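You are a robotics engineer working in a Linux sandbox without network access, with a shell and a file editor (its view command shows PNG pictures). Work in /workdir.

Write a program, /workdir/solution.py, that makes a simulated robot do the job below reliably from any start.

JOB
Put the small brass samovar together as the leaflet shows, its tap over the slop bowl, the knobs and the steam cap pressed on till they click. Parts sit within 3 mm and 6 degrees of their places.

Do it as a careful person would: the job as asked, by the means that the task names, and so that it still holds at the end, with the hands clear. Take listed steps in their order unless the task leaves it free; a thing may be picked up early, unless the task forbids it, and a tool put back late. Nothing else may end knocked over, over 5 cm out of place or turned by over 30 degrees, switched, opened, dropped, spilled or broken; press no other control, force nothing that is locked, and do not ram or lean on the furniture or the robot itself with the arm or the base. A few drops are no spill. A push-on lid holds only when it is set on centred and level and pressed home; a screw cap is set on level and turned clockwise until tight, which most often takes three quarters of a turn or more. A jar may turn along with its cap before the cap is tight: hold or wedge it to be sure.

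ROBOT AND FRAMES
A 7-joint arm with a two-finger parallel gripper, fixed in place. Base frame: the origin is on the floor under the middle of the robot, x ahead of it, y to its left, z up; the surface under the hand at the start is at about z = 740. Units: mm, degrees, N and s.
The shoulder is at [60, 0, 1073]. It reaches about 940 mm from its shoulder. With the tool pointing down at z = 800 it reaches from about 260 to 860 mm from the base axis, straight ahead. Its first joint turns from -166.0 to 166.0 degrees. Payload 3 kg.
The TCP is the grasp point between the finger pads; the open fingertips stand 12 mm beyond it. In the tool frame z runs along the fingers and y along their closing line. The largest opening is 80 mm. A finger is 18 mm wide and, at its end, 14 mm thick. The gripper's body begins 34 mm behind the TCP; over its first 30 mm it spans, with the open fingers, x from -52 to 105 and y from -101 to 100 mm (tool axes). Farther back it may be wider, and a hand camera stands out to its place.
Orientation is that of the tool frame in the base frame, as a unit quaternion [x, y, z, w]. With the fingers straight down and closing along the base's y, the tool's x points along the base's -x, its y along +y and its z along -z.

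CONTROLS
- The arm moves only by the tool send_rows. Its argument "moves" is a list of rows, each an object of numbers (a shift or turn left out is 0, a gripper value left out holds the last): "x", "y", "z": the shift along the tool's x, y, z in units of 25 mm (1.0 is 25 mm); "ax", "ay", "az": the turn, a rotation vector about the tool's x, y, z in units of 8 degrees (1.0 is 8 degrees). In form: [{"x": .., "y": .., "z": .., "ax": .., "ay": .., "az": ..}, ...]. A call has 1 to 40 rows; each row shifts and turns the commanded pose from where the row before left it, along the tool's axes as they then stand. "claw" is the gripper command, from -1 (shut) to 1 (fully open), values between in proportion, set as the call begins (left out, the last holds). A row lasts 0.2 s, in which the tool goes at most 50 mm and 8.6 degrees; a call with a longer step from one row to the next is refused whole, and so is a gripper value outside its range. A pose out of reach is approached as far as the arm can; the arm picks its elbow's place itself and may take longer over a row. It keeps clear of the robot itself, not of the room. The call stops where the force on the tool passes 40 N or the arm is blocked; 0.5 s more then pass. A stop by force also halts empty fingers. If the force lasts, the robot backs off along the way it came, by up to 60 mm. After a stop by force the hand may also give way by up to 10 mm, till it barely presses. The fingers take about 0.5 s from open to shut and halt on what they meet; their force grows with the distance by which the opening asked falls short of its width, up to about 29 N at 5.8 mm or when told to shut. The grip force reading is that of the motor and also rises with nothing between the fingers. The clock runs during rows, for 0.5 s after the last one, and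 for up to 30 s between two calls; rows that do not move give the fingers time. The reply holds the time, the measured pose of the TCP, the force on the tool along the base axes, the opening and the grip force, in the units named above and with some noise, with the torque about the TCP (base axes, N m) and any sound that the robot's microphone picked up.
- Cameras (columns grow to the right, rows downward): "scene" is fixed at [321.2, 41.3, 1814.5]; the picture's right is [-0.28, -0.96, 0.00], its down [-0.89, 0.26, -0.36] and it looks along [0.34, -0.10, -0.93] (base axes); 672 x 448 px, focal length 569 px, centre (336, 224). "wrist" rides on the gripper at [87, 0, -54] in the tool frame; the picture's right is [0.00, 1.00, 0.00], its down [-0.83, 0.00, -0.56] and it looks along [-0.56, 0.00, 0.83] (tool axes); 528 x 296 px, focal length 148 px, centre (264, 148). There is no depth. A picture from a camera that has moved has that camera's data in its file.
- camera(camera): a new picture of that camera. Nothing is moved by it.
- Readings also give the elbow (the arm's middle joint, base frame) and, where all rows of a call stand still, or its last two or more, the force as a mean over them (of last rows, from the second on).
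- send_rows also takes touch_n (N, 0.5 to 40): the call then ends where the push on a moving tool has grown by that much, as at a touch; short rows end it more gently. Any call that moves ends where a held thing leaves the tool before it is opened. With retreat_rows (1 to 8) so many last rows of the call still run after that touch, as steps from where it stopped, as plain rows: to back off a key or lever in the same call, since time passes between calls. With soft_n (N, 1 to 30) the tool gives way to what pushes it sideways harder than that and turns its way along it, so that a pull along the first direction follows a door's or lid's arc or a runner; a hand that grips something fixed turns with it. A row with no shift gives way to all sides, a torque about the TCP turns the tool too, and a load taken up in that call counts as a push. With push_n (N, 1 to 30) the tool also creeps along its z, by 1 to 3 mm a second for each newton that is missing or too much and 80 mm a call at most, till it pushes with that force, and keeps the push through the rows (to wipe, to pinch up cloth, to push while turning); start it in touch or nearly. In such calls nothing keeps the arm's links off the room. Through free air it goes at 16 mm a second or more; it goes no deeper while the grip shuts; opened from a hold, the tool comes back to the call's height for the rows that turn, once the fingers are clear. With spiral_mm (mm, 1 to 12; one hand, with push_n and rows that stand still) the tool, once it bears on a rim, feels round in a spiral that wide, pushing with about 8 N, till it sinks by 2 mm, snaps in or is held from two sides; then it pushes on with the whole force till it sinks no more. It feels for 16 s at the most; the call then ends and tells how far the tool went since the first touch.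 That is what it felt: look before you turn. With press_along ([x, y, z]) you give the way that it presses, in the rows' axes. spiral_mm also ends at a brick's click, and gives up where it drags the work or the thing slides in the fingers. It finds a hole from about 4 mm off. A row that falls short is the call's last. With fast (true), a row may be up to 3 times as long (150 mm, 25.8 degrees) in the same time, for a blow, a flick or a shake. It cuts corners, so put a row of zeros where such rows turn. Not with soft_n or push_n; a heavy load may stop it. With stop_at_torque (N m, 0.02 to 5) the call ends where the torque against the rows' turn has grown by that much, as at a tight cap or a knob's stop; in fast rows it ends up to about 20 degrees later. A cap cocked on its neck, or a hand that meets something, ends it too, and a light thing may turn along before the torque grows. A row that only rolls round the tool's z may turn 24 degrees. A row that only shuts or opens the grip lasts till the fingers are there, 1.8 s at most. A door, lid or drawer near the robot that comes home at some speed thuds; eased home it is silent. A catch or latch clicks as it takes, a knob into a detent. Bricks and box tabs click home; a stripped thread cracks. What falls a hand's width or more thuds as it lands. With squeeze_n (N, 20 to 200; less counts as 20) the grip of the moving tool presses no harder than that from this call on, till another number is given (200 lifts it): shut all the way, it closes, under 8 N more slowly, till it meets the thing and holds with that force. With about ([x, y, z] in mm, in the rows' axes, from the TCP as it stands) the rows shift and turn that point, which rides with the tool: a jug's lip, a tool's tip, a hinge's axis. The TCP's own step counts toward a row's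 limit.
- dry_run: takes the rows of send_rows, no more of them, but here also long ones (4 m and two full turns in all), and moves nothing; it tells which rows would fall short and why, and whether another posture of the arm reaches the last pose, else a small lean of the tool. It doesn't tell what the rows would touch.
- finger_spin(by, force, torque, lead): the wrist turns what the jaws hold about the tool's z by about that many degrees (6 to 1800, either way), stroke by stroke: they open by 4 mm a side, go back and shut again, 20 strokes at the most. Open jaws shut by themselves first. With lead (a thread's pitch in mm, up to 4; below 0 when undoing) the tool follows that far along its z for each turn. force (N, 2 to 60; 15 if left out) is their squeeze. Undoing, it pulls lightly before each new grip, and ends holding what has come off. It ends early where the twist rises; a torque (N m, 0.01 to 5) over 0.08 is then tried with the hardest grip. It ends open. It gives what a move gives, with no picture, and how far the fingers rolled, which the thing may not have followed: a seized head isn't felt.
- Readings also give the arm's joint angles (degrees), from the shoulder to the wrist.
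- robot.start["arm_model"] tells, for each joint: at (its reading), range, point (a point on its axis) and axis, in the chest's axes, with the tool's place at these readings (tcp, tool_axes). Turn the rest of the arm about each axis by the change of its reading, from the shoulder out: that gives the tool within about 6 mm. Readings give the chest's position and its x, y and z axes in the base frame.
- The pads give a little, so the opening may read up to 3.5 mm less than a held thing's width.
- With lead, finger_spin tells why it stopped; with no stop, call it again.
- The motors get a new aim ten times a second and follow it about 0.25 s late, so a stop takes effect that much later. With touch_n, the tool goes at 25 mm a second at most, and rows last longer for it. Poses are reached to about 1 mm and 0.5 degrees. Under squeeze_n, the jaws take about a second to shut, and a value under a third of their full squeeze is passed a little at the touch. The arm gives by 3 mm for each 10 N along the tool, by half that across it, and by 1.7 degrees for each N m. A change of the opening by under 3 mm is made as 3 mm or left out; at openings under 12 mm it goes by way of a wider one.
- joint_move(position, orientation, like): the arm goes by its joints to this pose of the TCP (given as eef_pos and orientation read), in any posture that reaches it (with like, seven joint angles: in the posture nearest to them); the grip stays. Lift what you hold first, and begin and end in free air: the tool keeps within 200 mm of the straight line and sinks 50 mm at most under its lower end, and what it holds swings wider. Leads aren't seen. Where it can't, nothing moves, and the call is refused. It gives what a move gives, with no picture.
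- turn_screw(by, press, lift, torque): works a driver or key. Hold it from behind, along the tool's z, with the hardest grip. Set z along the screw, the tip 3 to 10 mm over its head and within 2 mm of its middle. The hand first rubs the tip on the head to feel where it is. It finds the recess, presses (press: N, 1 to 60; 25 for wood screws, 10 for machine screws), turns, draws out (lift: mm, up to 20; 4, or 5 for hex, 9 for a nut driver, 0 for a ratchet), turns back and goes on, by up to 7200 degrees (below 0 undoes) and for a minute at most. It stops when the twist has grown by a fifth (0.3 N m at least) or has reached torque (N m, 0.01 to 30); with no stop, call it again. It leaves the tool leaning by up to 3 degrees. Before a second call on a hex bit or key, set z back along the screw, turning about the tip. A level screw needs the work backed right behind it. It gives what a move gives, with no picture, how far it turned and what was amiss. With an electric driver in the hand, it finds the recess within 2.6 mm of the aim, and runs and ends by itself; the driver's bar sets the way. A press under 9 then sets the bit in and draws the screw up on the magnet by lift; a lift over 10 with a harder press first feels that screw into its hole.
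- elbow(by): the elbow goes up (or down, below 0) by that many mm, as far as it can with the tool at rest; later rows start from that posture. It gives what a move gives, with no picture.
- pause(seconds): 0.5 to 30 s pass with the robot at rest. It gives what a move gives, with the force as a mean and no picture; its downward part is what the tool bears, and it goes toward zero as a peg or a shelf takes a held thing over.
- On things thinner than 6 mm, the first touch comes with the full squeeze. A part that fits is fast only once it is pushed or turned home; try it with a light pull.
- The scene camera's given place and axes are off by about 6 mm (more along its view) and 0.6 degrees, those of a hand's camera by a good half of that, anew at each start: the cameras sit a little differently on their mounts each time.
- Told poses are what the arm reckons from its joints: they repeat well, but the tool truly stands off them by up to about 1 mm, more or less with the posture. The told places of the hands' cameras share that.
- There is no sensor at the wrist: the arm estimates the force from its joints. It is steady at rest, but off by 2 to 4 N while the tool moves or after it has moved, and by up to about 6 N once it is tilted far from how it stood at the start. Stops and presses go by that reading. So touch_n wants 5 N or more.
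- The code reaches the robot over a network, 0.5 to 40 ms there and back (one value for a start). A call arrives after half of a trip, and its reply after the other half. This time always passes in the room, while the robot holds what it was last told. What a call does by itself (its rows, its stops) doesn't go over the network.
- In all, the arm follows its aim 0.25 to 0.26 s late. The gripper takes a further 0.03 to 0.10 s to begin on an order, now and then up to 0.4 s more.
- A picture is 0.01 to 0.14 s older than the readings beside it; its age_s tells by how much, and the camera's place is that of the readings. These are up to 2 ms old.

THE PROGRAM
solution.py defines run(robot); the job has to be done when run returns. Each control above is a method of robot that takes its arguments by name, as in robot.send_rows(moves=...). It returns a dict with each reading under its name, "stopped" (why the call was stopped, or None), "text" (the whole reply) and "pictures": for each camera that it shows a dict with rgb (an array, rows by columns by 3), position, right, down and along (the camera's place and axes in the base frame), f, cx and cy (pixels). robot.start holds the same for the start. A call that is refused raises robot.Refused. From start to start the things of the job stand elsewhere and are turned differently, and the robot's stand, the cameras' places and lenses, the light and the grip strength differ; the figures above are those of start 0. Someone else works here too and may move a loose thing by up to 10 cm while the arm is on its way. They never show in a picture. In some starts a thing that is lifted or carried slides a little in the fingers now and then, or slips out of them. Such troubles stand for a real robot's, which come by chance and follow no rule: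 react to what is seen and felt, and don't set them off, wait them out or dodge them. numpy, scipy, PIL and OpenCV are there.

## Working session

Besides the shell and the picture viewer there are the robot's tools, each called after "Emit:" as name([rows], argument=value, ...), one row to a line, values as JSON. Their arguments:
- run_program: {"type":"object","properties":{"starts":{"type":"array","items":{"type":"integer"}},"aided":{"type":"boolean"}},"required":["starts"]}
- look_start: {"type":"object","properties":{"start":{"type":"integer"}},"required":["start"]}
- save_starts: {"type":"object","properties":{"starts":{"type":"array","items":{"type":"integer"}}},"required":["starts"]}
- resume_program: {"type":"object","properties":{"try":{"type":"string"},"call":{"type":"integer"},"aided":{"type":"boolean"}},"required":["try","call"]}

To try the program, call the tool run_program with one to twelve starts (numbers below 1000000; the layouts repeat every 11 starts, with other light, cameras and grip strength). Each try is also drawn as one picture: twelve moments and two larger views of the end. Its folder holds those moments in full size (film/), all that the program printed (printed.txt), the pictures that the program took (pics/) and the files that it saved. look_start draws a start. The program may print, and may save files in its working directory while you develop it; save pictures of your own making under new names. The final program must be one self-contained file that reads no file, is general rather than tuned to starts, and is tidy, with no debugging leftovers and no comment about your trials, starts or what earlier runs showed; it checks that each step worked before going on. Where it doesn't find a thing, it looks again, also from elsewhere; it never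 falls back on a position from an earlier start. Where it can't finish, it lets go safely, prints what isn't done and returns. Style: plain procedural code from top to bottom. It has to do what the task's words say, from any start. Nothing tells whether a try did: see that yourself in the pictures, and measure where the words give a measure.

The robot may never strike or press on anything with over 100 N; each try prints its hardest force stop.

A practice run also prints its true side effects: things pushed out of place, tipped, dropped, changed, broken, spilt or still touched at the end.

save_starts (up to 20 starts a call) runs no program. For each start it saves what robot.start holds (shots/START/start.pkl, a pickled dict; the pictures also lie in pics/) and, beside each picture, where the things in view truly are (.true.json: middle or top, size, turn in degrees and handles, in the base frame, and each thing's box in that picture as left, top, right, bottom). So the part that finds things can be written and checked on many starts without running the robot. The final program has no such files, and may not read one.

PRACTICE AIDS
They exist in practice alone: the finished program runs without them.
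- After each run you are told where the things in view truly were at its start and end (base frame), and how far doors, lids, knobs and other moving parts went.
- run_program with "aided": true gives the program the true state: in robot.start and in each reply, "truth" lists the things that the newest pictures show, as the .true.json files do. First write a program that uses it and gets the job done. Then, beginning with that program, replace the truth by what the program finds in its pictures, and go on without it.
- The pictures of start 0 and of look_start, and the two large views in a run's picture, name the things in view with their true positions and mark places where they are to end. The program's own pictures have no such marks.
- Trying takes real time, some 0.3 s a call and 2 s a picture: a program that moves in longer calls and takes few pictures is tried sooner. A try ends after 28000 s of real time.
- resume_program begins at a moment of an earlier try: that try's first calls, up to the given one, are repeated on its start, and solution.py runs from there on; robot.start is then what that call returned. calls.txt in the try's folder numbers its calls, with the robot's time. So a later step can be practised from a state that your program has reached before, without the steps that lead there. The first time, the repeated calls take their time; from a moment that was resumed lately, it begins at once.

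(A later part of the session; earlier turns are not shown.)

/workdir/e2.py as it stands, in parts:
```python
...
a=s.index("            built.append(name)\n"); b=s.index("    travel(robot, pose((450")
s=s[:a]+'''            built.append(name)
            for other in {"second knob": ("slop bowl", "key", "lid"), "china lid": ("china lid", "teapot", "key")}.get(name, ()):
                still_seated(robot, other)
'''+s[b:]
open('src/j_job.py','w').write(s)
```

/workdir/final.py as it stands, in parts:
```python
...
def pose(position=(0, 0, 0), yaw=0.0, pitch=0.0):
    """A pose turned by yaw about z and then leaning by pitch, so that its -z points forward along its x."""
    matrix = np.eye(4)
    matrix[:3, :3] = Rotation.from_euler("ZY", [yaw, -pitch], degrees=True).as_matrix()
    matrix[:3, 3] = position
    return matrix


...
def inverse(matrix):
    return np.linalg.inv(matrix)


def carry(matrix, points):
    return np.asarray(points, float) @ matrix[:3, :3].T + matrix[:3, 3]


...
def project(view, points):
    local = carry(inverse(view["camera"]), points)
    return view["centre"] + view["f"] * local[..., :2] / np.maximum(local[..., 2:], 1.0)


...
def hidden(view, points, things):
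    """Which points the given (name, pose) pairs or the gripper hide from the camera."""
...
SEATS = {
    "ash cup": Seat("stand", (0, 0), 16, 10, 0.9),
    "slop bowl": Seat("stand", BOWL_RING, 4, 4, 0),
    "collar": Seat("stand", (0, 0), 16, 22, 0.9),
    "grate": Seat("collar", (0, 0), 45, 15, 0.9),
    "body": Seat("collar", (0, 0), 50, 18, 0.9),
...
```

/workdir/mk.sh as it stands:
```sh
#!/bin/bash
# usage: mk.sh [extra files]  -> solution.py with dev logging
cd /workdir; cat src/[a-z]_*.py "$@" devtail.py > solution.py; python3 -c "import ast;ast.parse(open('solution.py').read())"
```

Emit:
run_program(starts=[200,201,202,203,204,205,206,207,208,209,210])

```text
start 200: the program ran to its end; ended at 719 s after 399 calls; force stops 0; side effects: none; picture: runs/043_start200/film.png
truly, at the start (base frame, mm): samovar stand middle [771.0, -14.0, 753.0], turned -92.0 degrees; slop bowl middle [531.0, 25.0, 753.0], turned -62.0 degrees; ash cup middle [503.0, 168.0, 751.0], turned -87.0 degrees; draught collar middle [536.0, 309.0, 762.0], turned -99.0 degrees; fire grate middle [499.0, 399.0, 751.0], turned -126.0 degrees; samovar body middle [738.0, 225.0, 788.0], turned -87.0 degrees; fire tube middle [898.0, 268.0, 808.0], turned -101.0 degrees; tap key middle [591.0, -123.0, 772.0], turned -81.0 degrees; rim ring middle [831.0, -190.0, 748.0], turned -82.0 degrees; brass lid middle [801.0, -343.0, 753.0], turned -80.0 degrees; samovar crown middle [698.0, -146.0, 760.0], turned -89.0 degrees; flowered teapot middle [656.0, -285.0, 768.0], turned -91.0 degrees; leaf sieve middle [682.0, -390.0, 760.0], turned -81.0 degrees; china lid middle [497.0, -284.0, 754.0], turned -67.0 degrees; lid knob middle [497.0, -101.0, 751.0], turned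 -126.0 degrees; lid knob middle [534.0, -222.0, 751.0], turned -94.0 degrees
truly, at the end (base frame, mm): samovar stand middle [771.0, -14.0, 753.0], turned -92.0 degrees; slop bowl middle [703.0, -11.0, 757.0], turned -64.0 degrees; draught collar middle [808.0, -15.0, 778.0], turned -131.0 degrees; samovar body middle [782.0, -14.0, 838.0], turned -92.0 degrees; tap key middle [724.0, -12.0, 842.0], turned -92.0 degrees; rim ring middle [807.0, -15.0, 887.0], turned -144.0 degrees; brass lid middle [807.0, -15.0, 903.0], turned -91.0 degrees; samovar crown middle [807.0, -15.0, 936.0], turned -90.0 degrees; flowered teapot middle [807.0, -15.0, 974.0], turned -93.0 degrees; leaf sieve middle [807.0, -16.0, 992.0], turned -53.0 degrees; china lid middle [808.0, -16.0, 1019.0], turned -40.0 degrees; lid knob middle [806.0, -56.0, 912.0], turned 158.0 degrees; lid knob middle [807.0, 26.0, 912.0], turned -170.0 degrees; key block middle [591.0, -123.0, 753.0], turned -81.0 degrees

start 201: the program ran to its end; ended at 788 s after 427 calls; force stops 0; side effects: none; picture: runs/043_start201/film.png
truly, at the start (base frame, mm): samovar stand middle [751.0, 9.0, 753.0], turned -87.0 degrees; slop bowl middle [570.0, 49.0, 753.0], turned -83.0 degrees; ash cup middle [670.0, 196.0, 751.0], turned -93.0 degrees; draught collar middle [511.0, 278.0, 762.0], turned -102.0 degrees; fire grate middle [641.0, 348.0, 751.0], turned -67.0 degrees; samovar body middle [817.0, 228.0, 788.0], turned -98.0 degrees; fire tube middle [697.0, 420.0, 808.0], turned -101.0 degrees; tap key middle [568.0, -79.0, 772.0], turned -112.0 degrees; rim ring middle [845.0, -158.0, 748.0], turned -100.0 degrees; brass lid middle [839.0, -352.0, 753.0], turned -105.0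 degrees; samovar crown middle [705.0, -131.0, 760.0], turned -88.0 degrees; flowered teapot middle [698.0, -272.0, 768.0], turned -100.0 degrees; leaf sieve middle [703.0, -416.0, 760.0], turned -119.0 degrees; china lid middle [474.0, -342.0, 754.0], turned -63.0 degrees; lid knob middle [554.0, -140.0, 751.0], turned -95.0 degrees; lid knob middle [573.0, -288.0, 751.0], turned -75.0 degrees
truly, at the end (base frame, mm): samovar stand middle [751.0, 9.0, 753.0], turned -87.0 degrees; slop bowl middle [684.0, 5.0, 757.0], turned -80.0 degrees; draught collar middle [788.0, 11.0, 778.0], turned -129.0 degrees; samovar body middle [762.0, 10.0, 838.0], turned -87.0 degrees; tap key middle [703.0, 8.0, 842.0], turned -87.0 degrees; rim ring middle [788.0, 11.0, 887.0], turned 113.0 degrees; brass lid middle [787.0, 11.0, 903.0], turned -87.0 degrees; samovar crown middle [787.0, 11.0, 936.0], turned -100.0 degrees; flowered teapot middle [788.0, 11.0, 974.0], turned -87.0 degrees; leaf sieve middle [788.0, 11.0, 992.0], turned -86.0 degrees; china lid middle [788.0, 11.0, 1019.0], turned -16.0 degrees; lid knob middle [786.0, 52.0, 912.0], turned 87.0 degrees; lid knob middle [789.0, -30.0, 912.0], turned 33.0 degrees; key block middle [568.0, -79.0, 753.0], turned -112.0 degrees

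start 202: the program ran to its end; ended at 774 s after 425 calls; force stops 0; side effects: none; picture: runs/043_start202/film.png
truly, at the start (base frame, mm): samovar stand middle [713.0, 12.0, 753.0], turned -90.0 degrees; slop bowl middle [534.0, 45.0, 753.0], turned -121.0 degrees; ash cup middle [550.0, 252.0, 751.0], turned -117.0 degrees; draught collar middle [465.0, 249.0, 762.0], turned -129.0 degrees; fire grate middle [574.0, 439.0, 751.0], turned -67.0 degrees; samovar body middle [753.0, 223.0, 788.0], turned -85.0 degrees; fire tube middle [844.0, 363.0, 808.0], turned -93.0 degrees; tap key middle [534.0, -88.0, 772.0], turned -118.0 degrees; rim ring middle [840.0, -166.0, 748.0], turned -87.0 degrees; brass lid middle [834.0, -345.0, 753.0], turned -88.0 degrees; samovar crown middle [630.0, -126.0, 760.0], turned -60.0 degrees; flowered teapot middle [705.0, -258.0, 768.0], turned -87.0 degrees; leaf sieve middle [674.0, -432.0, 760.0], turned -105.0 degrees; china lid middle [532.0, -388.0, 754.0], turned -84.0 degrees; lid knob middle [628.0, -224.0, 751.0], turned -82.0 degrees; lid knob middle [484.0, -168.0, 751.0], turned -109.0 degrees
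truly, at the end (base frame, mm): samovar stand middle [713.0, 12.0, 753.0], turned -90.0 degrees; slop bowl middle [646.0, 12.0, 757.0], turned -121.0 degrees; draught collar middle [749.0, 12.0, 778.0], turned -159.0 degrees; samovar body middle [724.0, 12.0, 838.0], turned -90.0 degrees; tap key middle [666.0, 13.0, 842.0], turned -91.0 degrees; rim ring middle [749.0, 11.0, 887.0], turned -57.0 degrees; brass lid middle [749.0, 12.0, 903.0], turned -89.0 degrees; samovar crown middle [749.0, 12.0, 936.0], turned -45.0 degrees; flowered teapot middle [750.0, 12.0, 974.0], turned -90.0 degrees; leaf sieve middle [750.0, 12.0, 992.0], turned -75.0 degrees; china lid middle [750.0, 12.0, 1019.0], turned -39.0 degrees; lid knob middle [749.0, -29.0, 912.0], turned 8.0 degrees; lid knob middle [748.0, 53.0, 912.0], turned -21.0 degrees; key block middle [534.0, -88.0, 753.0], turned -118.0 degrees

start 203: the program ran to its end; ended at 807 s after 452 calls; force stops 0; side effects: none; picture: runs/043_start203/film.png
truly, at the start (base frame, mm): samovar stand middle [693.0, 6.0, 753.0], turned -92.0 degrees; slop bowl middle [527.0, 56.0, 753.0], turned -68.0 degrees; ash cup middle [611.0, 184.0, 751.0], turned -119.0 degrees; draught collar middle [486.0, 268.0, 762.0], turned -78.0 degrees; fire grate middle [637.0, 361.0, 751.0], turned -92.0 degrees; samovar body middle [758.0, 208.0, 788.0], turned -110.0 degrees; fire tube middle [750.0, 437.0, 808.0], turned -88.0 degrees; tap key middle [513.0, -41.0, 772.0], turned -84.0 degrees; rim ring middle [825.0, -171.0, 748.0], turned -104.0 degrees; brass lid middle [856.0, -335.0, 753.0], turned -98.0 degrees; samovar crown middle [644.0, -133.0, 760.0], turned -92.0 degrees; flowered teapot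 middle [649.0, -249.0, 768.0], turned -88.0 degrees; leaf sieve middle [710.0, -426.0, 760.0], turned -121.0 degrees; china lid middle [461.0, -360.0, 754.0], turned -64.0 degrees; lid knob middle [543.0, -229.0, 751.0], turned -88.0 degrees; lid knob middle [479.0, -174.0, 751.0], turned -106.0 degrees
truly, at the end (base frame, mm): samovar stand middle [693.0, 6.0, 753.0], turned -92.0 degrees; slop bowl middle [626.0, 9.0, 757.0], turned -25.0 degrees; draught collar middle [730.0, 5.0, 778.0], turned -111.0 degrees; samovar body middle [704.0, 7.0, 838.0], turned -93.0 degrees; tap key middle [645.0, 10.0, 842.0], turned -93.0 degrees; rim ring middle [729.0, 5.0, 887.0], turned -167.0 degrees; brass lid middle [728.0, 5.0, 903.0], turned -91.0 degrees; samovar crown middle [729.0, 5.0, 936.0], turned -140.0 degrees; flowered teapot middle [730.0, 4.0, 974.0], turned -93.0 degrees; leaf sieve middle [730.0, 5.0, 992.0], turned -93.0 degrees; china lid middle [730.0, 5.0, 1019.0], turned -19.0 degrees; lid knob middle [729.0, 46.0, 912.0], turned 31.0 degrees; lid knob middle [727.0, -36.0, 912.0], turned -153.0 degrees; key block middle [513.0, -41.0, 753.0], turned -84.0 degrees

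start 204: the program ran to its end; ended at 737 s after 417 calls; force stops 0; side effects: none; picture: runs/043_start204/film.png
truly, at the start (base frame, mm): samovar stand middle [756.0, -12.0, 753.0], turned -91.0 degrees; slop bowl middle [620.0, 121.0, 753.0], turned -82.0 degrees; ash cup middle [628.0, 247.0, 751.0], turned -94.0 degrees; draught collar middle [489.0, 246.0, 762.0], turned -67.0 degrees; fire grate middle [498.0, 382.0, 751.0], turned -72.0 degrees; samovar body middle [786.0, 225.0, 788.0], turned -80.0 degrees; fire tube middle [831.0, 391.0, 808.0], turned -107.0 degrees; tap key middle [526.0, 17.0, 772.0], turned -114.0 degrees; rim ring middle [805.0, -186.0, 748.0], turned -95.0 degrees; brass lid middle [834.0, -335.0, 753.0], turned -113.0 degrees; samovar crown middle [671.0, -145.0, 760.0], turned -95.0 degrees; flowered teapot middle [657.0, -260.0, 768.0], turned -101.0 degrees; leaf sieve middle [705.0, -403.0, 760.0], turned -69.0 degrees; china lid middle [484.0, -274.0, 754.0], turned -125.0 degrees; lid knob middle [577.0, -126.0, 751.0], turned -67.0 degrees; lid knob middle [573.0, -205.0, 751.0], turned -97.0 degrees
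truly, at the end (base frame, mm): samovar stand middle [756.0, -12.0, 753.0], turned -91.0 degrees; slop bowl middle [688.0, -11.0, 757.0], turned -98.0 degrees; draught collar middle [793.0, -12.0, 778.0], turned -98.0 degrees; samovar body middle [768.0, -12.0, 838.0], turned -91.0 degrees; tap key middle [709.0, -12.0, 842.0], turned -91.0 degrees; rim ring middle [793.0, -12.0, 887.0], turned -82.0 degrees; brass lid middle [792.0, -12.0, 903.0], turned -90.0 degrees; samovar crown middle [792.0, -12.0, 936.0], turned -127.0 degrees; flowered teapot middle [792.0, -12.0, 974.0], turned -91.0 degrees; leaf sieve middle [791.0, -13.0, 992.0], turned -40.0 degrees; china lid middle [792.0, -13.0, 1019.0], turned -96.0 degrees; lid knob middle [792.0, -53.0, 912.0], turned -124.0 degrees; lid knob middle [792.0, 29.0, 912.0], turned -159.0 degrees; key block middle [526.0, 17.0, 753.0], turned -114.0 degrees

start 205: the program ran to its end; ended at 744 s after 402 calls; force stops 0; side effects: none; picture: runs/043_start205/film.png
truly, at the start (base frame, mm): samovar stand middle [745.0, 4.0, 753.0], turned -88.0 degrees; slop bowl middle [542.0, 121.0, 753.0], turned -114.0 degrees; ash cup middle [636.0, 200.0, 751.0], turned -72.0 degrees; draught collar middle [524.0, 323.0, 762.0], turned -69.0 degrees; fire grate middle [568.0, 411.0, 751.0], turned -63.0 degrees; samovar body middle [791.0, 227.0, 788.0], turned -79.0 degrees; fire tube middle [709.0, 390.0, 808.0], turned -65.0 degrees; tap key middle [515.0, -46.0, 772.0], turned -103.0 degrees; rim ring middle [835.0, -212.0, 748.0], turned -78.0 degrees; brass lid middle [836.0, -355.0, 753.0], turned -86.0 degrees; samovar crown middle [628.0, -123.0, 760.0], turned -98.0 degrees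; flowered teapot middle [655.0, -256.0, 768.0], turned -94.0 degrees; leaf sieve middle [700.0, -397.0, 760.0], turned -118.0 degrees; china lid middle [523.0, -349.0, 754.0], turned -114.0 degrees; lid knob middle [543.0, -142.0, 751.0], turned -80.0 degrees; lid knob middle [485.0, -150.0, 751.0], turned -98.0 degrees
truly, at the end (base frame, mm): samovar stand middle [745.0, 4.0, 753.0], turned -88.0 degrees; slop bowl middle [677.0, 2.0, 757.0], turned -127.0 degrees; draught collar middle [782.0, 5.0, 778.0], turned -98.0 degrees; samovar body middle [755.0, 4.0, 838.0], turned -87.0 degrees; tap key middle [697.0, 1.0, 842.0], turned -88.0 degrees; rim ring middle [781.0, 5.0, 887.0], turned -106.0 degrees; brass lid middle [782.0, 6.0, 903.0], turned -89.0 degrees; samovar crown middle [782.0, 5.0, 936.0], turned -81.0 degrees; flowered teapot middle [782.0, 5.0, 974.0], turned -90.0 degrees; leaf sieve middle [782.0, 5.0, 992.0], turned -87.0 degrees; china lid middle [782.0, 5.0, 1019.0], turned -82.0 degrees; lid knob middle [782.0, -35.0, 912.0], turned -154.0 degrees; lid knob middle [781.0, 47.0, 912.0], turned 12.0 degrees; key block middle [515.0, -46.0, 753.0], turned -103.0 degrees

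start 206: the program ran to its end; ended at 774 s after 425 calls; force stops 0; side effects: none; picture: runs/043_start206/film.png
truly, at the start (base frame, mm): samovar stand middle [719.0, 13.0, 753.0], turned -89.0 degrees; slop bowl middle [539.0, 113.0, 753.0], turned -84.0 degrees; ash cup middle [526.0, 233.0, 751.0], turned -70.0 degrees; draught collar middle [606.0, 319.0, 762.0], turned -62.0 degrees; fire grate middle [707.0, 448.0, 751.0], turned -62.0 degrees; samovar body middle [771.0, 222.0, 788.0], turned -109.0 degrees; fire tube middle [696.0, 371.0, 808.0], turned -110.0 degrees; tap key middle [525.0, -20.0, 772.0], turned -94.0 degrees; rim ring middle [842.0, -151.0, 748.0], turned -63.0 degrees; brass lid middle [815.0, -335.0, 753.0], turned -56.0 degrees; samovar crown middle [676.0, -108.0, 760.0], turned -82.0 degrees; flowered teapot middle [664.0, -251.0, 768.0], turned -104.0 degrees; leaf sieve middle [658.0, -362.0, 760.0], turned -83.0 degrees; china lid middle [487.0, -298.0, 754.0], turned -96.0 degrees; lid knob middle [575.0, -165.0, 751.0], turned -59.0 degrees; lid knob middle [575.0, -275.0, 751.0], turned -112.0 degrees
truly, at the end (base frame, mm): samovar stand middle [719.0, 13.0, 753.0], turned -89.0 degrees; slop bowl middle [650.0, 12.0, 757.0], turned -98.0 degrees; draught collar middle [755.0, 14.0, 778.0], turned -91.0 degrees; samovar body middle [730.0, 13.0, 838.0], turned -88.0 degrees; tap key middle [672.0, 12.0, 842.0], turned -90.0 degrees; rim ring middle [755.0, 14.0, 887.0], turned -32.0 degrees; brass lid middle [756.0, 15.0, 903.0], turned -89.0 degrees; samovar crown middle [754.0, 13.0, 936.0], turned -110.0 degrees; flowered teapot middle [755.0, 14.0, 974.0], turned -88.0 degrees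; leaf sieve middle [755.0, 14.0, 992.0], turned -51.0 degrees; china lid middle [756.0, 14.0, 1019.0], turned -65.0 degrees; lid knob middle [756.0, -26.0, 912.0], turned -133.0 degrees; lid knob middle [755.0, 56.0, 912.0], turned -21.0 degrees; key block middle [525.0, -20.0, 753.0], turned -94.0 degrees

start 207: the program ran to its end; ended at 716 s after 398 calls; force stops 0; side effects: none; picture: runs/043_start207/film.png
truly, at the start (base frame, mm): samovar stand middle [740.0, 10.0, 753.0], turned -86.0 degrees; slop bowl middle [543.0, 4.0, 753.0], turned -89.0 degrees; ash cup middle [471.0, 168.0, 751.0], turned -56.0 degrees; draught collar middle [491.0, 296.0, 762.0], turned -84.0 degrees; fire grate middle [630.0, 315.0, 751.0], turned -70.0 degrees; samovar body middle [808.0, 222.0, 788.0], turned -118.0 degrees; fire tube middle [732.0, 431.0, 808.0], turned -122.0 degrees; tap key middle [569.0, -74.0, 772.0], turned -97.0 degrees; rim ring middle [849.0, -149.0, 748.0], turned -99.0 degrees; brass lid middle [798.0, -339.0, 753.0], turned -88.0 degrees; samovar crown middle [697.0, -141.0, 760.0], turned -85.0 degrees; flowered teapot middle [668.0, -259.0, 768.0], turned -95.0 degrees; leaf sieve middle [671.0, -374.0, 760.0], turned -80.0 degrees; china lid middle [557.0, -400.0, 754.0], turned -79.0 degrees; lid knob middle [499.0, -110.0, 751.0], turned -60.0 degrees; lid knob middle [629.0, -147.0, 751.0], turned -88.0 degrees
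truly, at the end (base frame, mm): samovar stand middle [740.0, 10.0, 753.0], turned -86.0 degrees; slop bowl middle [673.0, 5.0, 757.0], turned -56.0 degrees; draught collar middle [777.0, 13.0, 778.0], turned -110.0 degrees; samovar body middle [752.0, 12.0, 838.0], turned -86.0 degrees; tap key middle [694.0, 8.0, 842.0], turned -86.0 degrees; rim ring middle [777.0, 13.0, 887.0], turned -154.0 degrees; brass lid middle [778.0, 13.0, 903.0], turned -88.0 degrees; samovar crown middle [777.0, 14.0, 936.0], turned -95.0 degrees; flowered teapot middle [777.0, 13.0, 974.0], turned -86.0 degrees; leaf sieve middle [776.0, 13.0, 992.0], turned -46.0 degrees; china lid middle [777.0, 13.0, 1019.0], turned -30.0 degrees; lid knob middle [776.0, 54.0, 912.0], turned -131.0 degrees; lid knob middle [779.0, -28.0, 912.0], turned -144.0 degrees; key block middle [568.0, -74.0, 753.0], turned -97.0 degrees

start 208: the program ran to its end; ended at 709 s after 402 calls; force stops 0; side effects: none; picture: runs/043_start208/film.png
truly, at the start (base frame, mm): samovar stand middle [724.0, 15.0, 753.0], turned -90.0 degrees; slop bowl middle [568.0, 62.0, 753.0], turned -100.0 degrees; ash cup middle [631.0, 195.0, 751.0], turned -92.0 degrees; draught collar middle [539.0, 305.0, 762.0], turned -119.0 degrees; fire grate middle [632.0, 406.0, 751.0], turned -88.0 degrees; samovar body middle [776.0, 198.0, 788.0], turned -95.0 degrees; fire tube middle [810.0, 391.0, 808.0], turned -127.0 degrees; tap key middle [527.0, -41.0, 772.0], turned -82.0 degrees; rim ring middle [802.0, -167.0, 748.0], turned -82.0 degrees; brass lid middle [804.0, -375.0, 753.0], turned -80.0 degrees; samovar crown middle [688.0, -118.0, 760.0], turned -92.0 degrees; flowered teapot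 middle [672.0, -247.0, 768.0], turned -88.0 degrees; leaf sieve middle [694.0, -386.0, 760.0], turned -112.0 degrees; china lid middle [580.0, -386.0, 754.0], turned -56.0 degrees; lid knob middle [466.0, -84.0, 751.0], turned -121.0 degrees; lid knob middle [621.0, -147.0, 751.0], turned -63.0 degrees
truly, at the end (base frame, mm): samovar stand middle [724.0, 15.0, 753.0], turned -90.0 degrees; slop bowl middle [656.0, 15.0, 757.0], turned -115.0 degrees; draught collar middle [760.0, 15.0, 778.0], turned -119.0 degrees; samovar body middle [735.0, 14.0, 838.0], turned -91.0 degrees; tap key middle [677.0, 15.0, 842.0], turned -91.0 degrees; rim ring middle [760.0, 15.0, 887.0], turned -158.0 degrees; brass lid middle [760.0, 16.0, 903.0], turned -89.0 degrees; samovar crown middle [760.0, 15.0, 936.0], turned -138.0 degrees; flowered teapot middle [761.0, 15.0, 974.0], turned -90.0 degrees; leaf sieve middle [761.0, 14.0, 992.0], turned -82.0 degrees; china lid middle [761.0, 14.0, 1019.0], turned -25.0 degrees; lid knob middle [760.0, 57.0, 912.0], turned 164.0 degrees; lid knob middle [761.0, -25.0, 912.0], turned -138.0 degrees; key block middle [527.0, -41.0, 753.0], turned -82.0 degrees

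start 209: the program ran to its end; ended at 800 s after 433 calls; force stops 0; side effects: none; picture: runs/043_start209/film.png
truly, at the start (base frame, mm): samovar stand middle [755.0, 3.0, 753.0], turned -100.0 degrees; slop bowl middle [536.0, 48.0, 753.0], turned -57.0 degrees; ash cup middle [545.0, 226.0, 751.0], turned -72.0 degrees; draught collar middle [677.0, 236.0, 762.0], turned -79.0 degrees; fire grate middle [575.0, 394.0, 751.0], turned -100.0 degrees; samovar body middle [835.0, 233.0, 788.0], turned -100.0 degrees; fire tube middle [698.0, 311.0, 808.0], turned -92.0 degrees; tap key middle [549.0, -100.0, 772.0], turned -86.0 degrees; rim ring middle [858.0, -186.0, 748.0], turned -90.0 degrees; brass lid middle [838.0, -334.0, 753.0], turned -65.0 degrees; samovar crown middle [737.0, -151.0, 760.0], turned -89.0 degrees; flowered teapot middle [688.0, -262.0, 768.0], turned -85.0 degrees; leaf sieve middle [717.0, -369.0, 760.0], turned -85.0 degrees; china lid middle [557.0, -360.0, 754.0], turned -92.0 degrees; lid knob middle [648.0, -145.0, 751.0], turned -59.0 degrees; lid knob middle [470.0, -188.0, 751.0], turned -96.0 degrees
truly, at the end (base frame, mm): samovar stand middle [755.0, 3.0, 753.0], turned -100.0 degrees; slop bowl middle [688.0, 15.0, 757.0], turned -52.0 degrees; draught collar middle [791.0, -4.0, 778.0], turned -134.0 degrees; samovar body middle [765.0, 2.0, 838.0], turned -100.0 degrees; tap key middle [707.0, 12.0, 842.0], turned -101.0 degrees; rim ring middle [791.0, -3.0, 887.0], turned -132.0 degrees; brass lid middle [791.0, -2.0, 903.0], turned -100.0 degrees; samovar crown middle [791.0, -3.0, 936.0], turned -64.0 degrees; flowered teapot middle [792.0, -2.0, 974.0], turned -101.0 degrees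; leaf sieve middle [791.0, -3.0, 992.0], turned -50.0 degrees; china lid middle [791.0, -4.0, 1019.0], turned -57.0 degrees; lid knob middle [784.0, -43.0, 912.0], turned -114.0 degrees; lid knob middle [798.0, 38.0, 912.0], turned 2.0 degrees; key block middle [549.0, -100.0, 753.0], turned -86.0 degrees

start 210: the program ran to its end; ended at 823 s after 444 calls; force stops 0; side effects: none; picture: runs/043_start210/film.png
truly, at the start (base frame, mm): samovar stand middle [792.0, 18.0, 753.0], turned -85.0 degrees; slop bowl middle [617.0, 101.0, 753.0], turned -71.0 degrees; ash cup middle [498.0, 184.0, 751.0], turned -65.0 degrees; draught collar middle [481.0, 264.0, 762.0], turned -114.0 degrees; fire grate middle [609.0, 349.0, 751.0], turned -123.0 degrees; samovar body middle [793.0, 219.0, 788.0], turned -87.0 degrees; fire tube middle [733.0, 405.0, 808.0], turned -71.0 degrees; tap key middle [505.0, -29.0, 772.0], turned -117.0 degrees; rim ring middle [838.0, -194.0, 748.0], turned -81.0 degrees; brass lid middle [845.0, -346.0, 753.0], turned -89.0 degrees; samovar crown middle [611.0, -96.0, 760.0], turned -69.0 degrees; flowered teapot middle [679.0, -257.0, 768.0], turned -104.0 degrees; leaf sieve middle [730.0, -368.0, 760.0], turned -87.0 degrees; china lid middle [496.0, -366.0, 754.0], turned -59.0 degrees; lid knob middle [495.0, -136.0, 751.0], turned -74.0 degrees; lid knob middle [601.0, -225.0, 751.0], turned -73.0 degrees
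truly, at the end (base frame, mm): samovar stand middle [792.0, 18.0, 753.0], turned -85.0 degrees; slop bowl middle [725.0, 12.0, 757.0], turned -81.0 degrees; draught collar middle [829.0, 22.0, 778.0], turned -138.0 degrees; samovar body middle [803.0, 19.0, 838.0], turned -86.0 degrees; tap key middle [745.0, 15.0, 842.0], turned -85.0 degrees; rim ring middle [829.0, 21.0, 887.0], turned -61.0 degrees; brass lid middle [828.0, 21.0, 903.0], turned -85.0 degrees; samovar crown middle [829.0, 22.0, 936.0], turned -48.0 degrees; flowered teapot middle [828.0, 22.0, 974.0], turned -84.0 degrees; leaf sieve middle [829.0, 22.0, 992.0], turned -53.0 degrees; china lid middle [828.0, 22.0, 1019.0], turned -9.0 degrees; lid knob middle [824.0, 62.0, 912.0], turned -144.0 degrees; lid knob middle [832.0, -20.0, 912.0], turned -128.0 degrees; key block middle [505.0, -29.0, 753.0], turned -117.0 degrees
```

```bash
cd /workdir; ls runs/043_start200 runs/043_start200/film; ls runs/043_start200/pics | head -5; for d in runs/043_*; do echo $d $(wc -c < $d/printed.txt) $(grep -c -i snap $d/calls.txt); done; sed -n 280,290p runs/043_start200/calls.txt | cut -c1-250
```

```text
runs/043_start200:
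calls.txt
film
film.png
pics
printed.txt
solution.py

runs/043_start200/film:
00_0s.png
01_58s.png
02_86s.png
03_111s.png
04_147s.png
05_185s.png
06_243s.png
07_306s.png
08_380s.png
09_476s.png
10_595s.png
11_719s.png
000_scene.json
000_scene.png
000_wrist.json
000_wrist.png
003_wrist.json
runs/043_start200 0 0
runs/043_start201 0 0
runs/043_start202 0 0
runs/043_start203 0 0
runs/043_start204 0 0
runs/043_start205 0 0
runs/043_start206 0 0
runs/043_start207 0 0
runs/043_start208 0 0
runs/043_start209 0 0
runs/043_start210 0 0
280 486.7 s elbow
281 486.7 s camera
282 490.5 s send_rows
283 490.5 s camera
284 498.4 s send_rows
285 499.2 s elbow
286 499.2 s camera
287 504.4 s send_rows
288 504.4 s camera
289 509.1 s send_rows
290 509.9 s elbow
```

View /workdir/runs/043_start200/film.png

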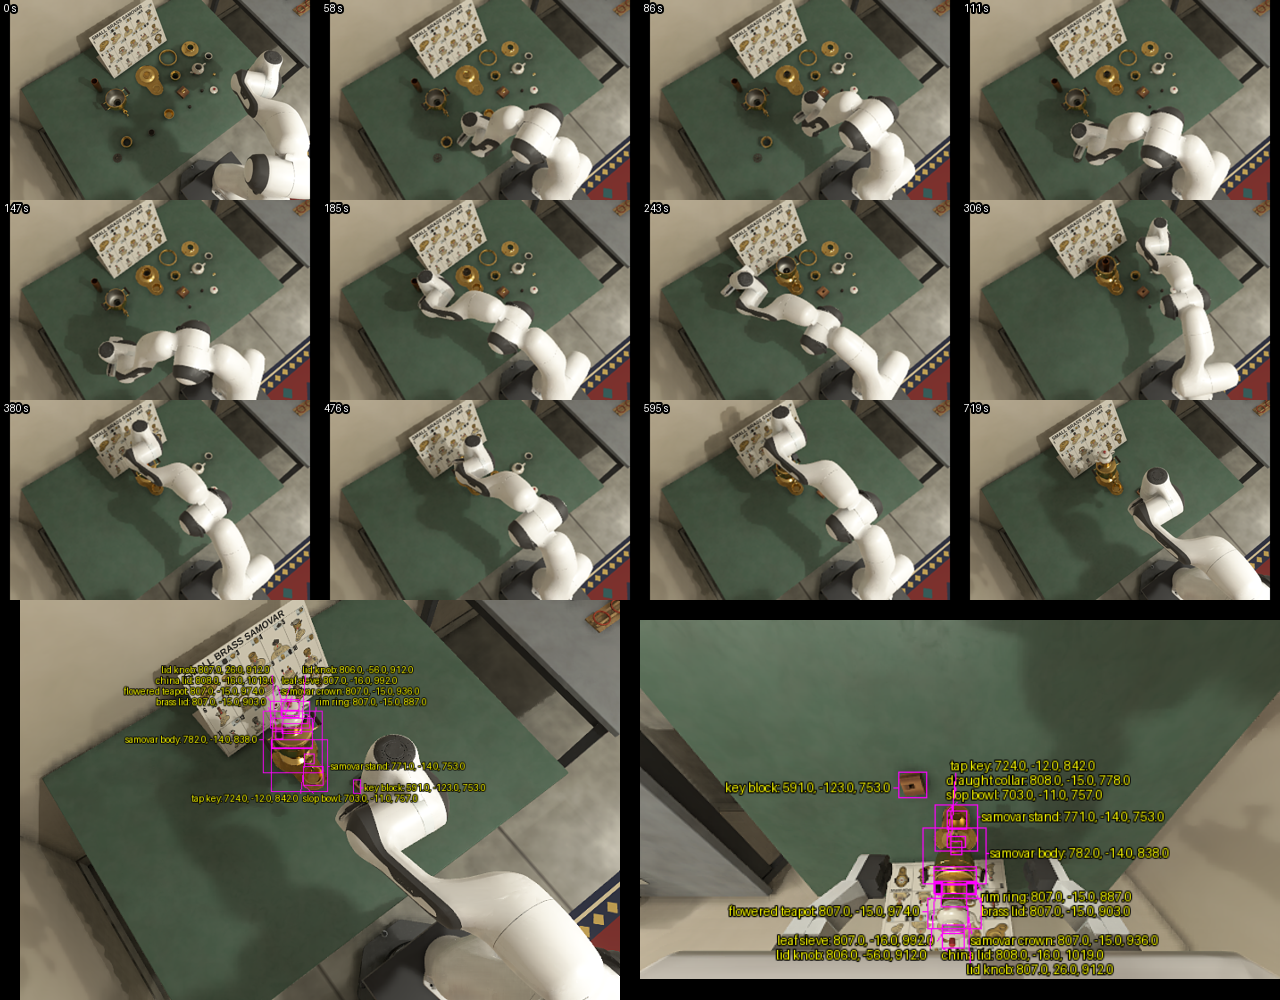

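```bash
cd /workdir; cat > ends.py <<'EOF'
# start: stand(x,y,yaw) bowl collar body(+yaw) key(+yaw) ring lid(+yaw) crown teapot(+yaw) sieve china knob knob
E={
200:[(771,-14,-92),(703,-11),(808,-15),(782,-14,-92),(724,-12,-92),(807,-15),(807,-15,-91),(807,-15),(807,-15,-93),(807,-16),(808,-16),(806,-56),(807,26)],
201:[(751,9,-87),(684,5),(788,11),(762,10,-87),(703,8,-87),(788,11),(787,11,-87),(787,11),(788,11,-87),(788,11),(788,11),(786,52),(789,-30)],
202:[(713,12,-90),(646,12),(749,12),(724,12,-90),(666,13,-91),(749,11),(749,12,-89),(749,12),(750,12,-90),(750,12),(750,12),(749,-29),(748,53)],
203:[(693,6,-92),(626,9),(730,5),(704,7,-93),(645,10,-93),(729,5),(728,5,-91),(729,5),(730,4,-93),(730,5),(730,5),(729,46),(727,-36)],
204:[(756,-12,-91),(688,-11),(793,-12),(768,-12,-91),(709,-12,-91),(793,-12),(792,-12,-90),(792,-12),(792,-12,-91),(791,-13),(792,-13),(792,-53),(792,29)],
205:[(745,4,-88),(677,2),(782,5),(755,4,-87),(697,1,-88),(781,5),(782,6,-89),(782,5),(782,5,-90),(782,5),(782,5),(782,-35),(781,47)],
206:[(719,13,-89),(650,12),(755,14),(730,13,-88),(672,12,-90),(755,14),(756,15,-89),(754,13),(755,14,-88),(755,14),(756,14),(756,-26),(755,56)],
207:[(740,10,-86),(673,5),(777,13),(752,12,-86),(694,8,-86),(777,13),(778,13,-88),(777,14),(777,13,-86),(776,13),(777,13),(776,54),(779,-28)],
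208:[(724,15,-90),(656,15),(760,15),(735,14,-91),(677,15,-91),(760,15),(760,16,-89),(760,15),(761,15,-90),(761,14),(761,14),(760,57),(761,-25)],
209:[(755,3,-100),(688,15),(791,-4),(765,2,-100),(707,12,-101),(791,-3),(791,-2,-100),(791,-3),(792,-2,-101),(791,-3),(791,-4),(784,-43),(798,38)],
210:[(792,18,-85),(725,12),(829,22),(803,19,-86),(745,15,-85),(829,21),(828,21,-85),(829,22),(828,22,-84),(829,22),(828,22),(824,62),(832,-20)],
}
EOF
cat > chk.py <<'EOF'
import sys,glob,json,numpy as np,cv2
from ends import E
import final as F
OFF=[(-104.1,0),(0,0),(-26,0),(-84,0),(0,0),(0,0),(0,0),(0,0),(0,0),(0,0),None,None]
N='bowl collar body key ring lid crown teapot sieve china knob knob'.split()
tiles=[]
for s in map(int,sys.argv[1:]):
    e=E[s]; S=F.pose((*e[0][:2],740),e[0][2]+90)@F.pose((36.3,0,0)); d=[]
    for p,o in zip(e[1:],OFF):
        v=F.carry(F.inverse(S),(*p[:2],740))[:2]; d.append(np.hypot(*(v-(o if o else (0,40.7*np.sign(v[1]))))))
    print(s,'worst %.1f mm (%s), yaw %d'%(max(d),N[int(np.argmax(d))],max(abs(p[2]-e[0][2]) for p in e[1:] if len(p)>2)))
    things=[(n,S@F.pose((*F.SEATS[n].offset,F.SEATS[n].height))) for n in ('crown','teapot','body','knob','second knob')]
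    cap=F.carry(S,(40.7,0,161.5+10)); best=[]
    fs=sorted(glob.glob(glob.glob(f'runs/*_start{s}')[-1]+'/pics/*_wrist.json'))
    for f in fs[-40:]:
        j=json.load(open(f)); C=np.eye(4); C[:3]=np.array([j[k] for k in ('right','down','along','position')]).T
        v={'camera':C,'f':j['f'],'centre':np.array([j['cx'],j['cy']]),'hand':None}
        px=F.project(v,cap); dist=np.linalg.norm(C[:3,3]-cap)
        if 30<px[0]<498 and 30<px[1]<200 and not F.hidden(v,cap[None],things)[0] and dist<260: best.append((f,px,dist))
    f,px,dist=min(best[-4:],key=lambda b:b[2]); im=cv2.imread(f[:-4]+'png'); r=int(60*148/dist)
    t=cv2.resize(cv2.getRectSubPix(im,(2*r,2*r),tuple(map(float,px))),(300,300),interpolation=cv2.INTER_CUBIC)
    cv2.putText(t,f'{s} {f[-14:-11]}/{fs[-1][-14:-11]}',(4,16),0,.5,(255,255,255),1); cv2.drawMarker(t,(150,150),(0,0,255),0,8); tiles.append(t)
while len(tiles)%4: tiles.append(tiles[0]*0)
cv2.imwrite('pics/a.png',np.vstack([np.hstack(tiles[k:k+4]) for k in range(0,len(tiles),4)]))
EOF
python3 chk.py $(seq 200 210)
```

```text
200 worst 1.8 mm (knob), yaw 1
201 worst 1.5 mm (key), yaw 0
202 worst 1.3 mm (knob), yaw 1
203 worst 2.4 mm (key), yaw 1
204 worst 1.7 mm (body), yaw 1
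205 worst 1.6 mm (knob), yaw 2
206 worst 1.7 mm (knob), yaw 1
207 worst 2.8 mm (knob), yaw 2
208 worst 1.3 mm (knob), yaw 1
209 worst 1.8 mm (teapot), yaw 1
210 worst 1.3 mm (key), yaw 1
```

View /workdir/pics/a.png

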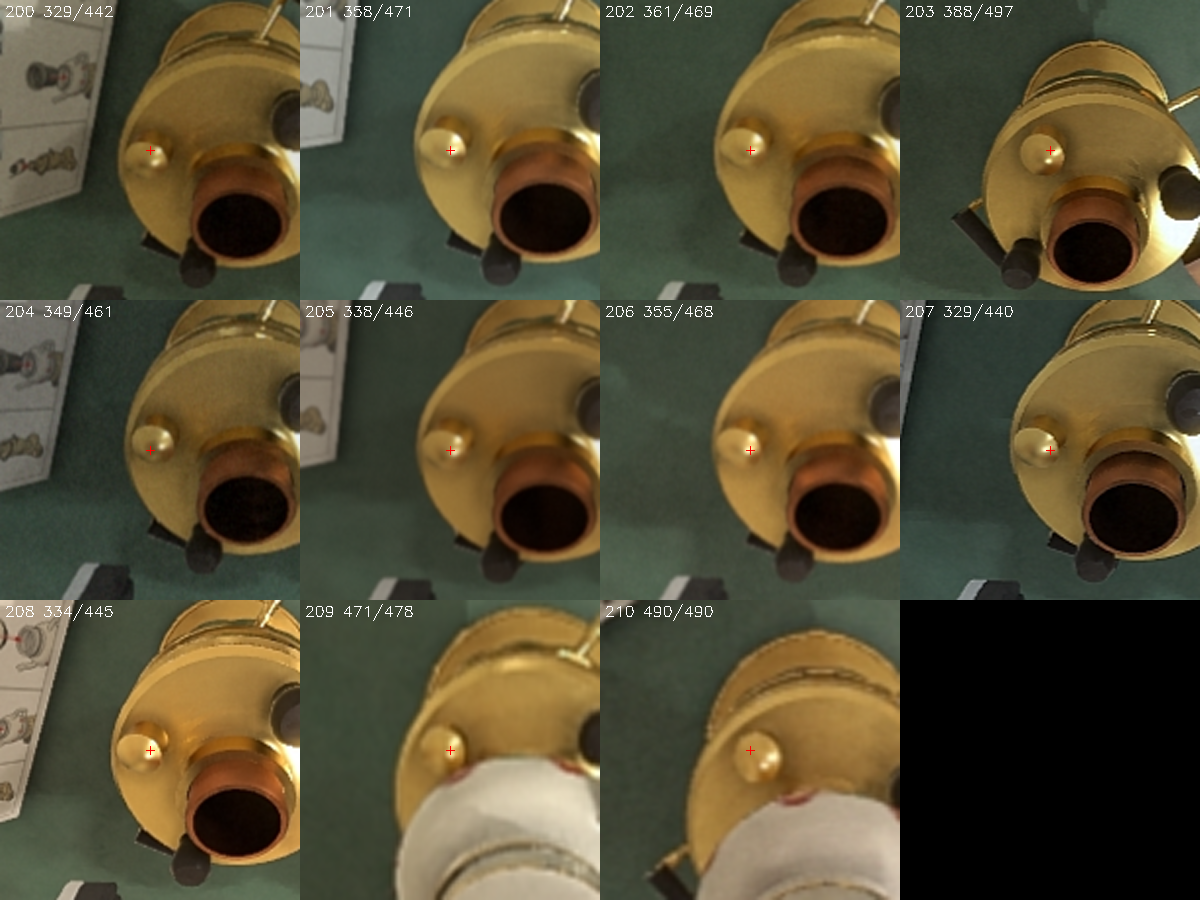

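```bash
cd /workdir; cp final.py final_v9.py; ./mk.sh; df -h /workdir | tail -1; du -sh runs
```

```text
/dev/vda        252G  7.7G   74G  10% /
6.2G	runs
```

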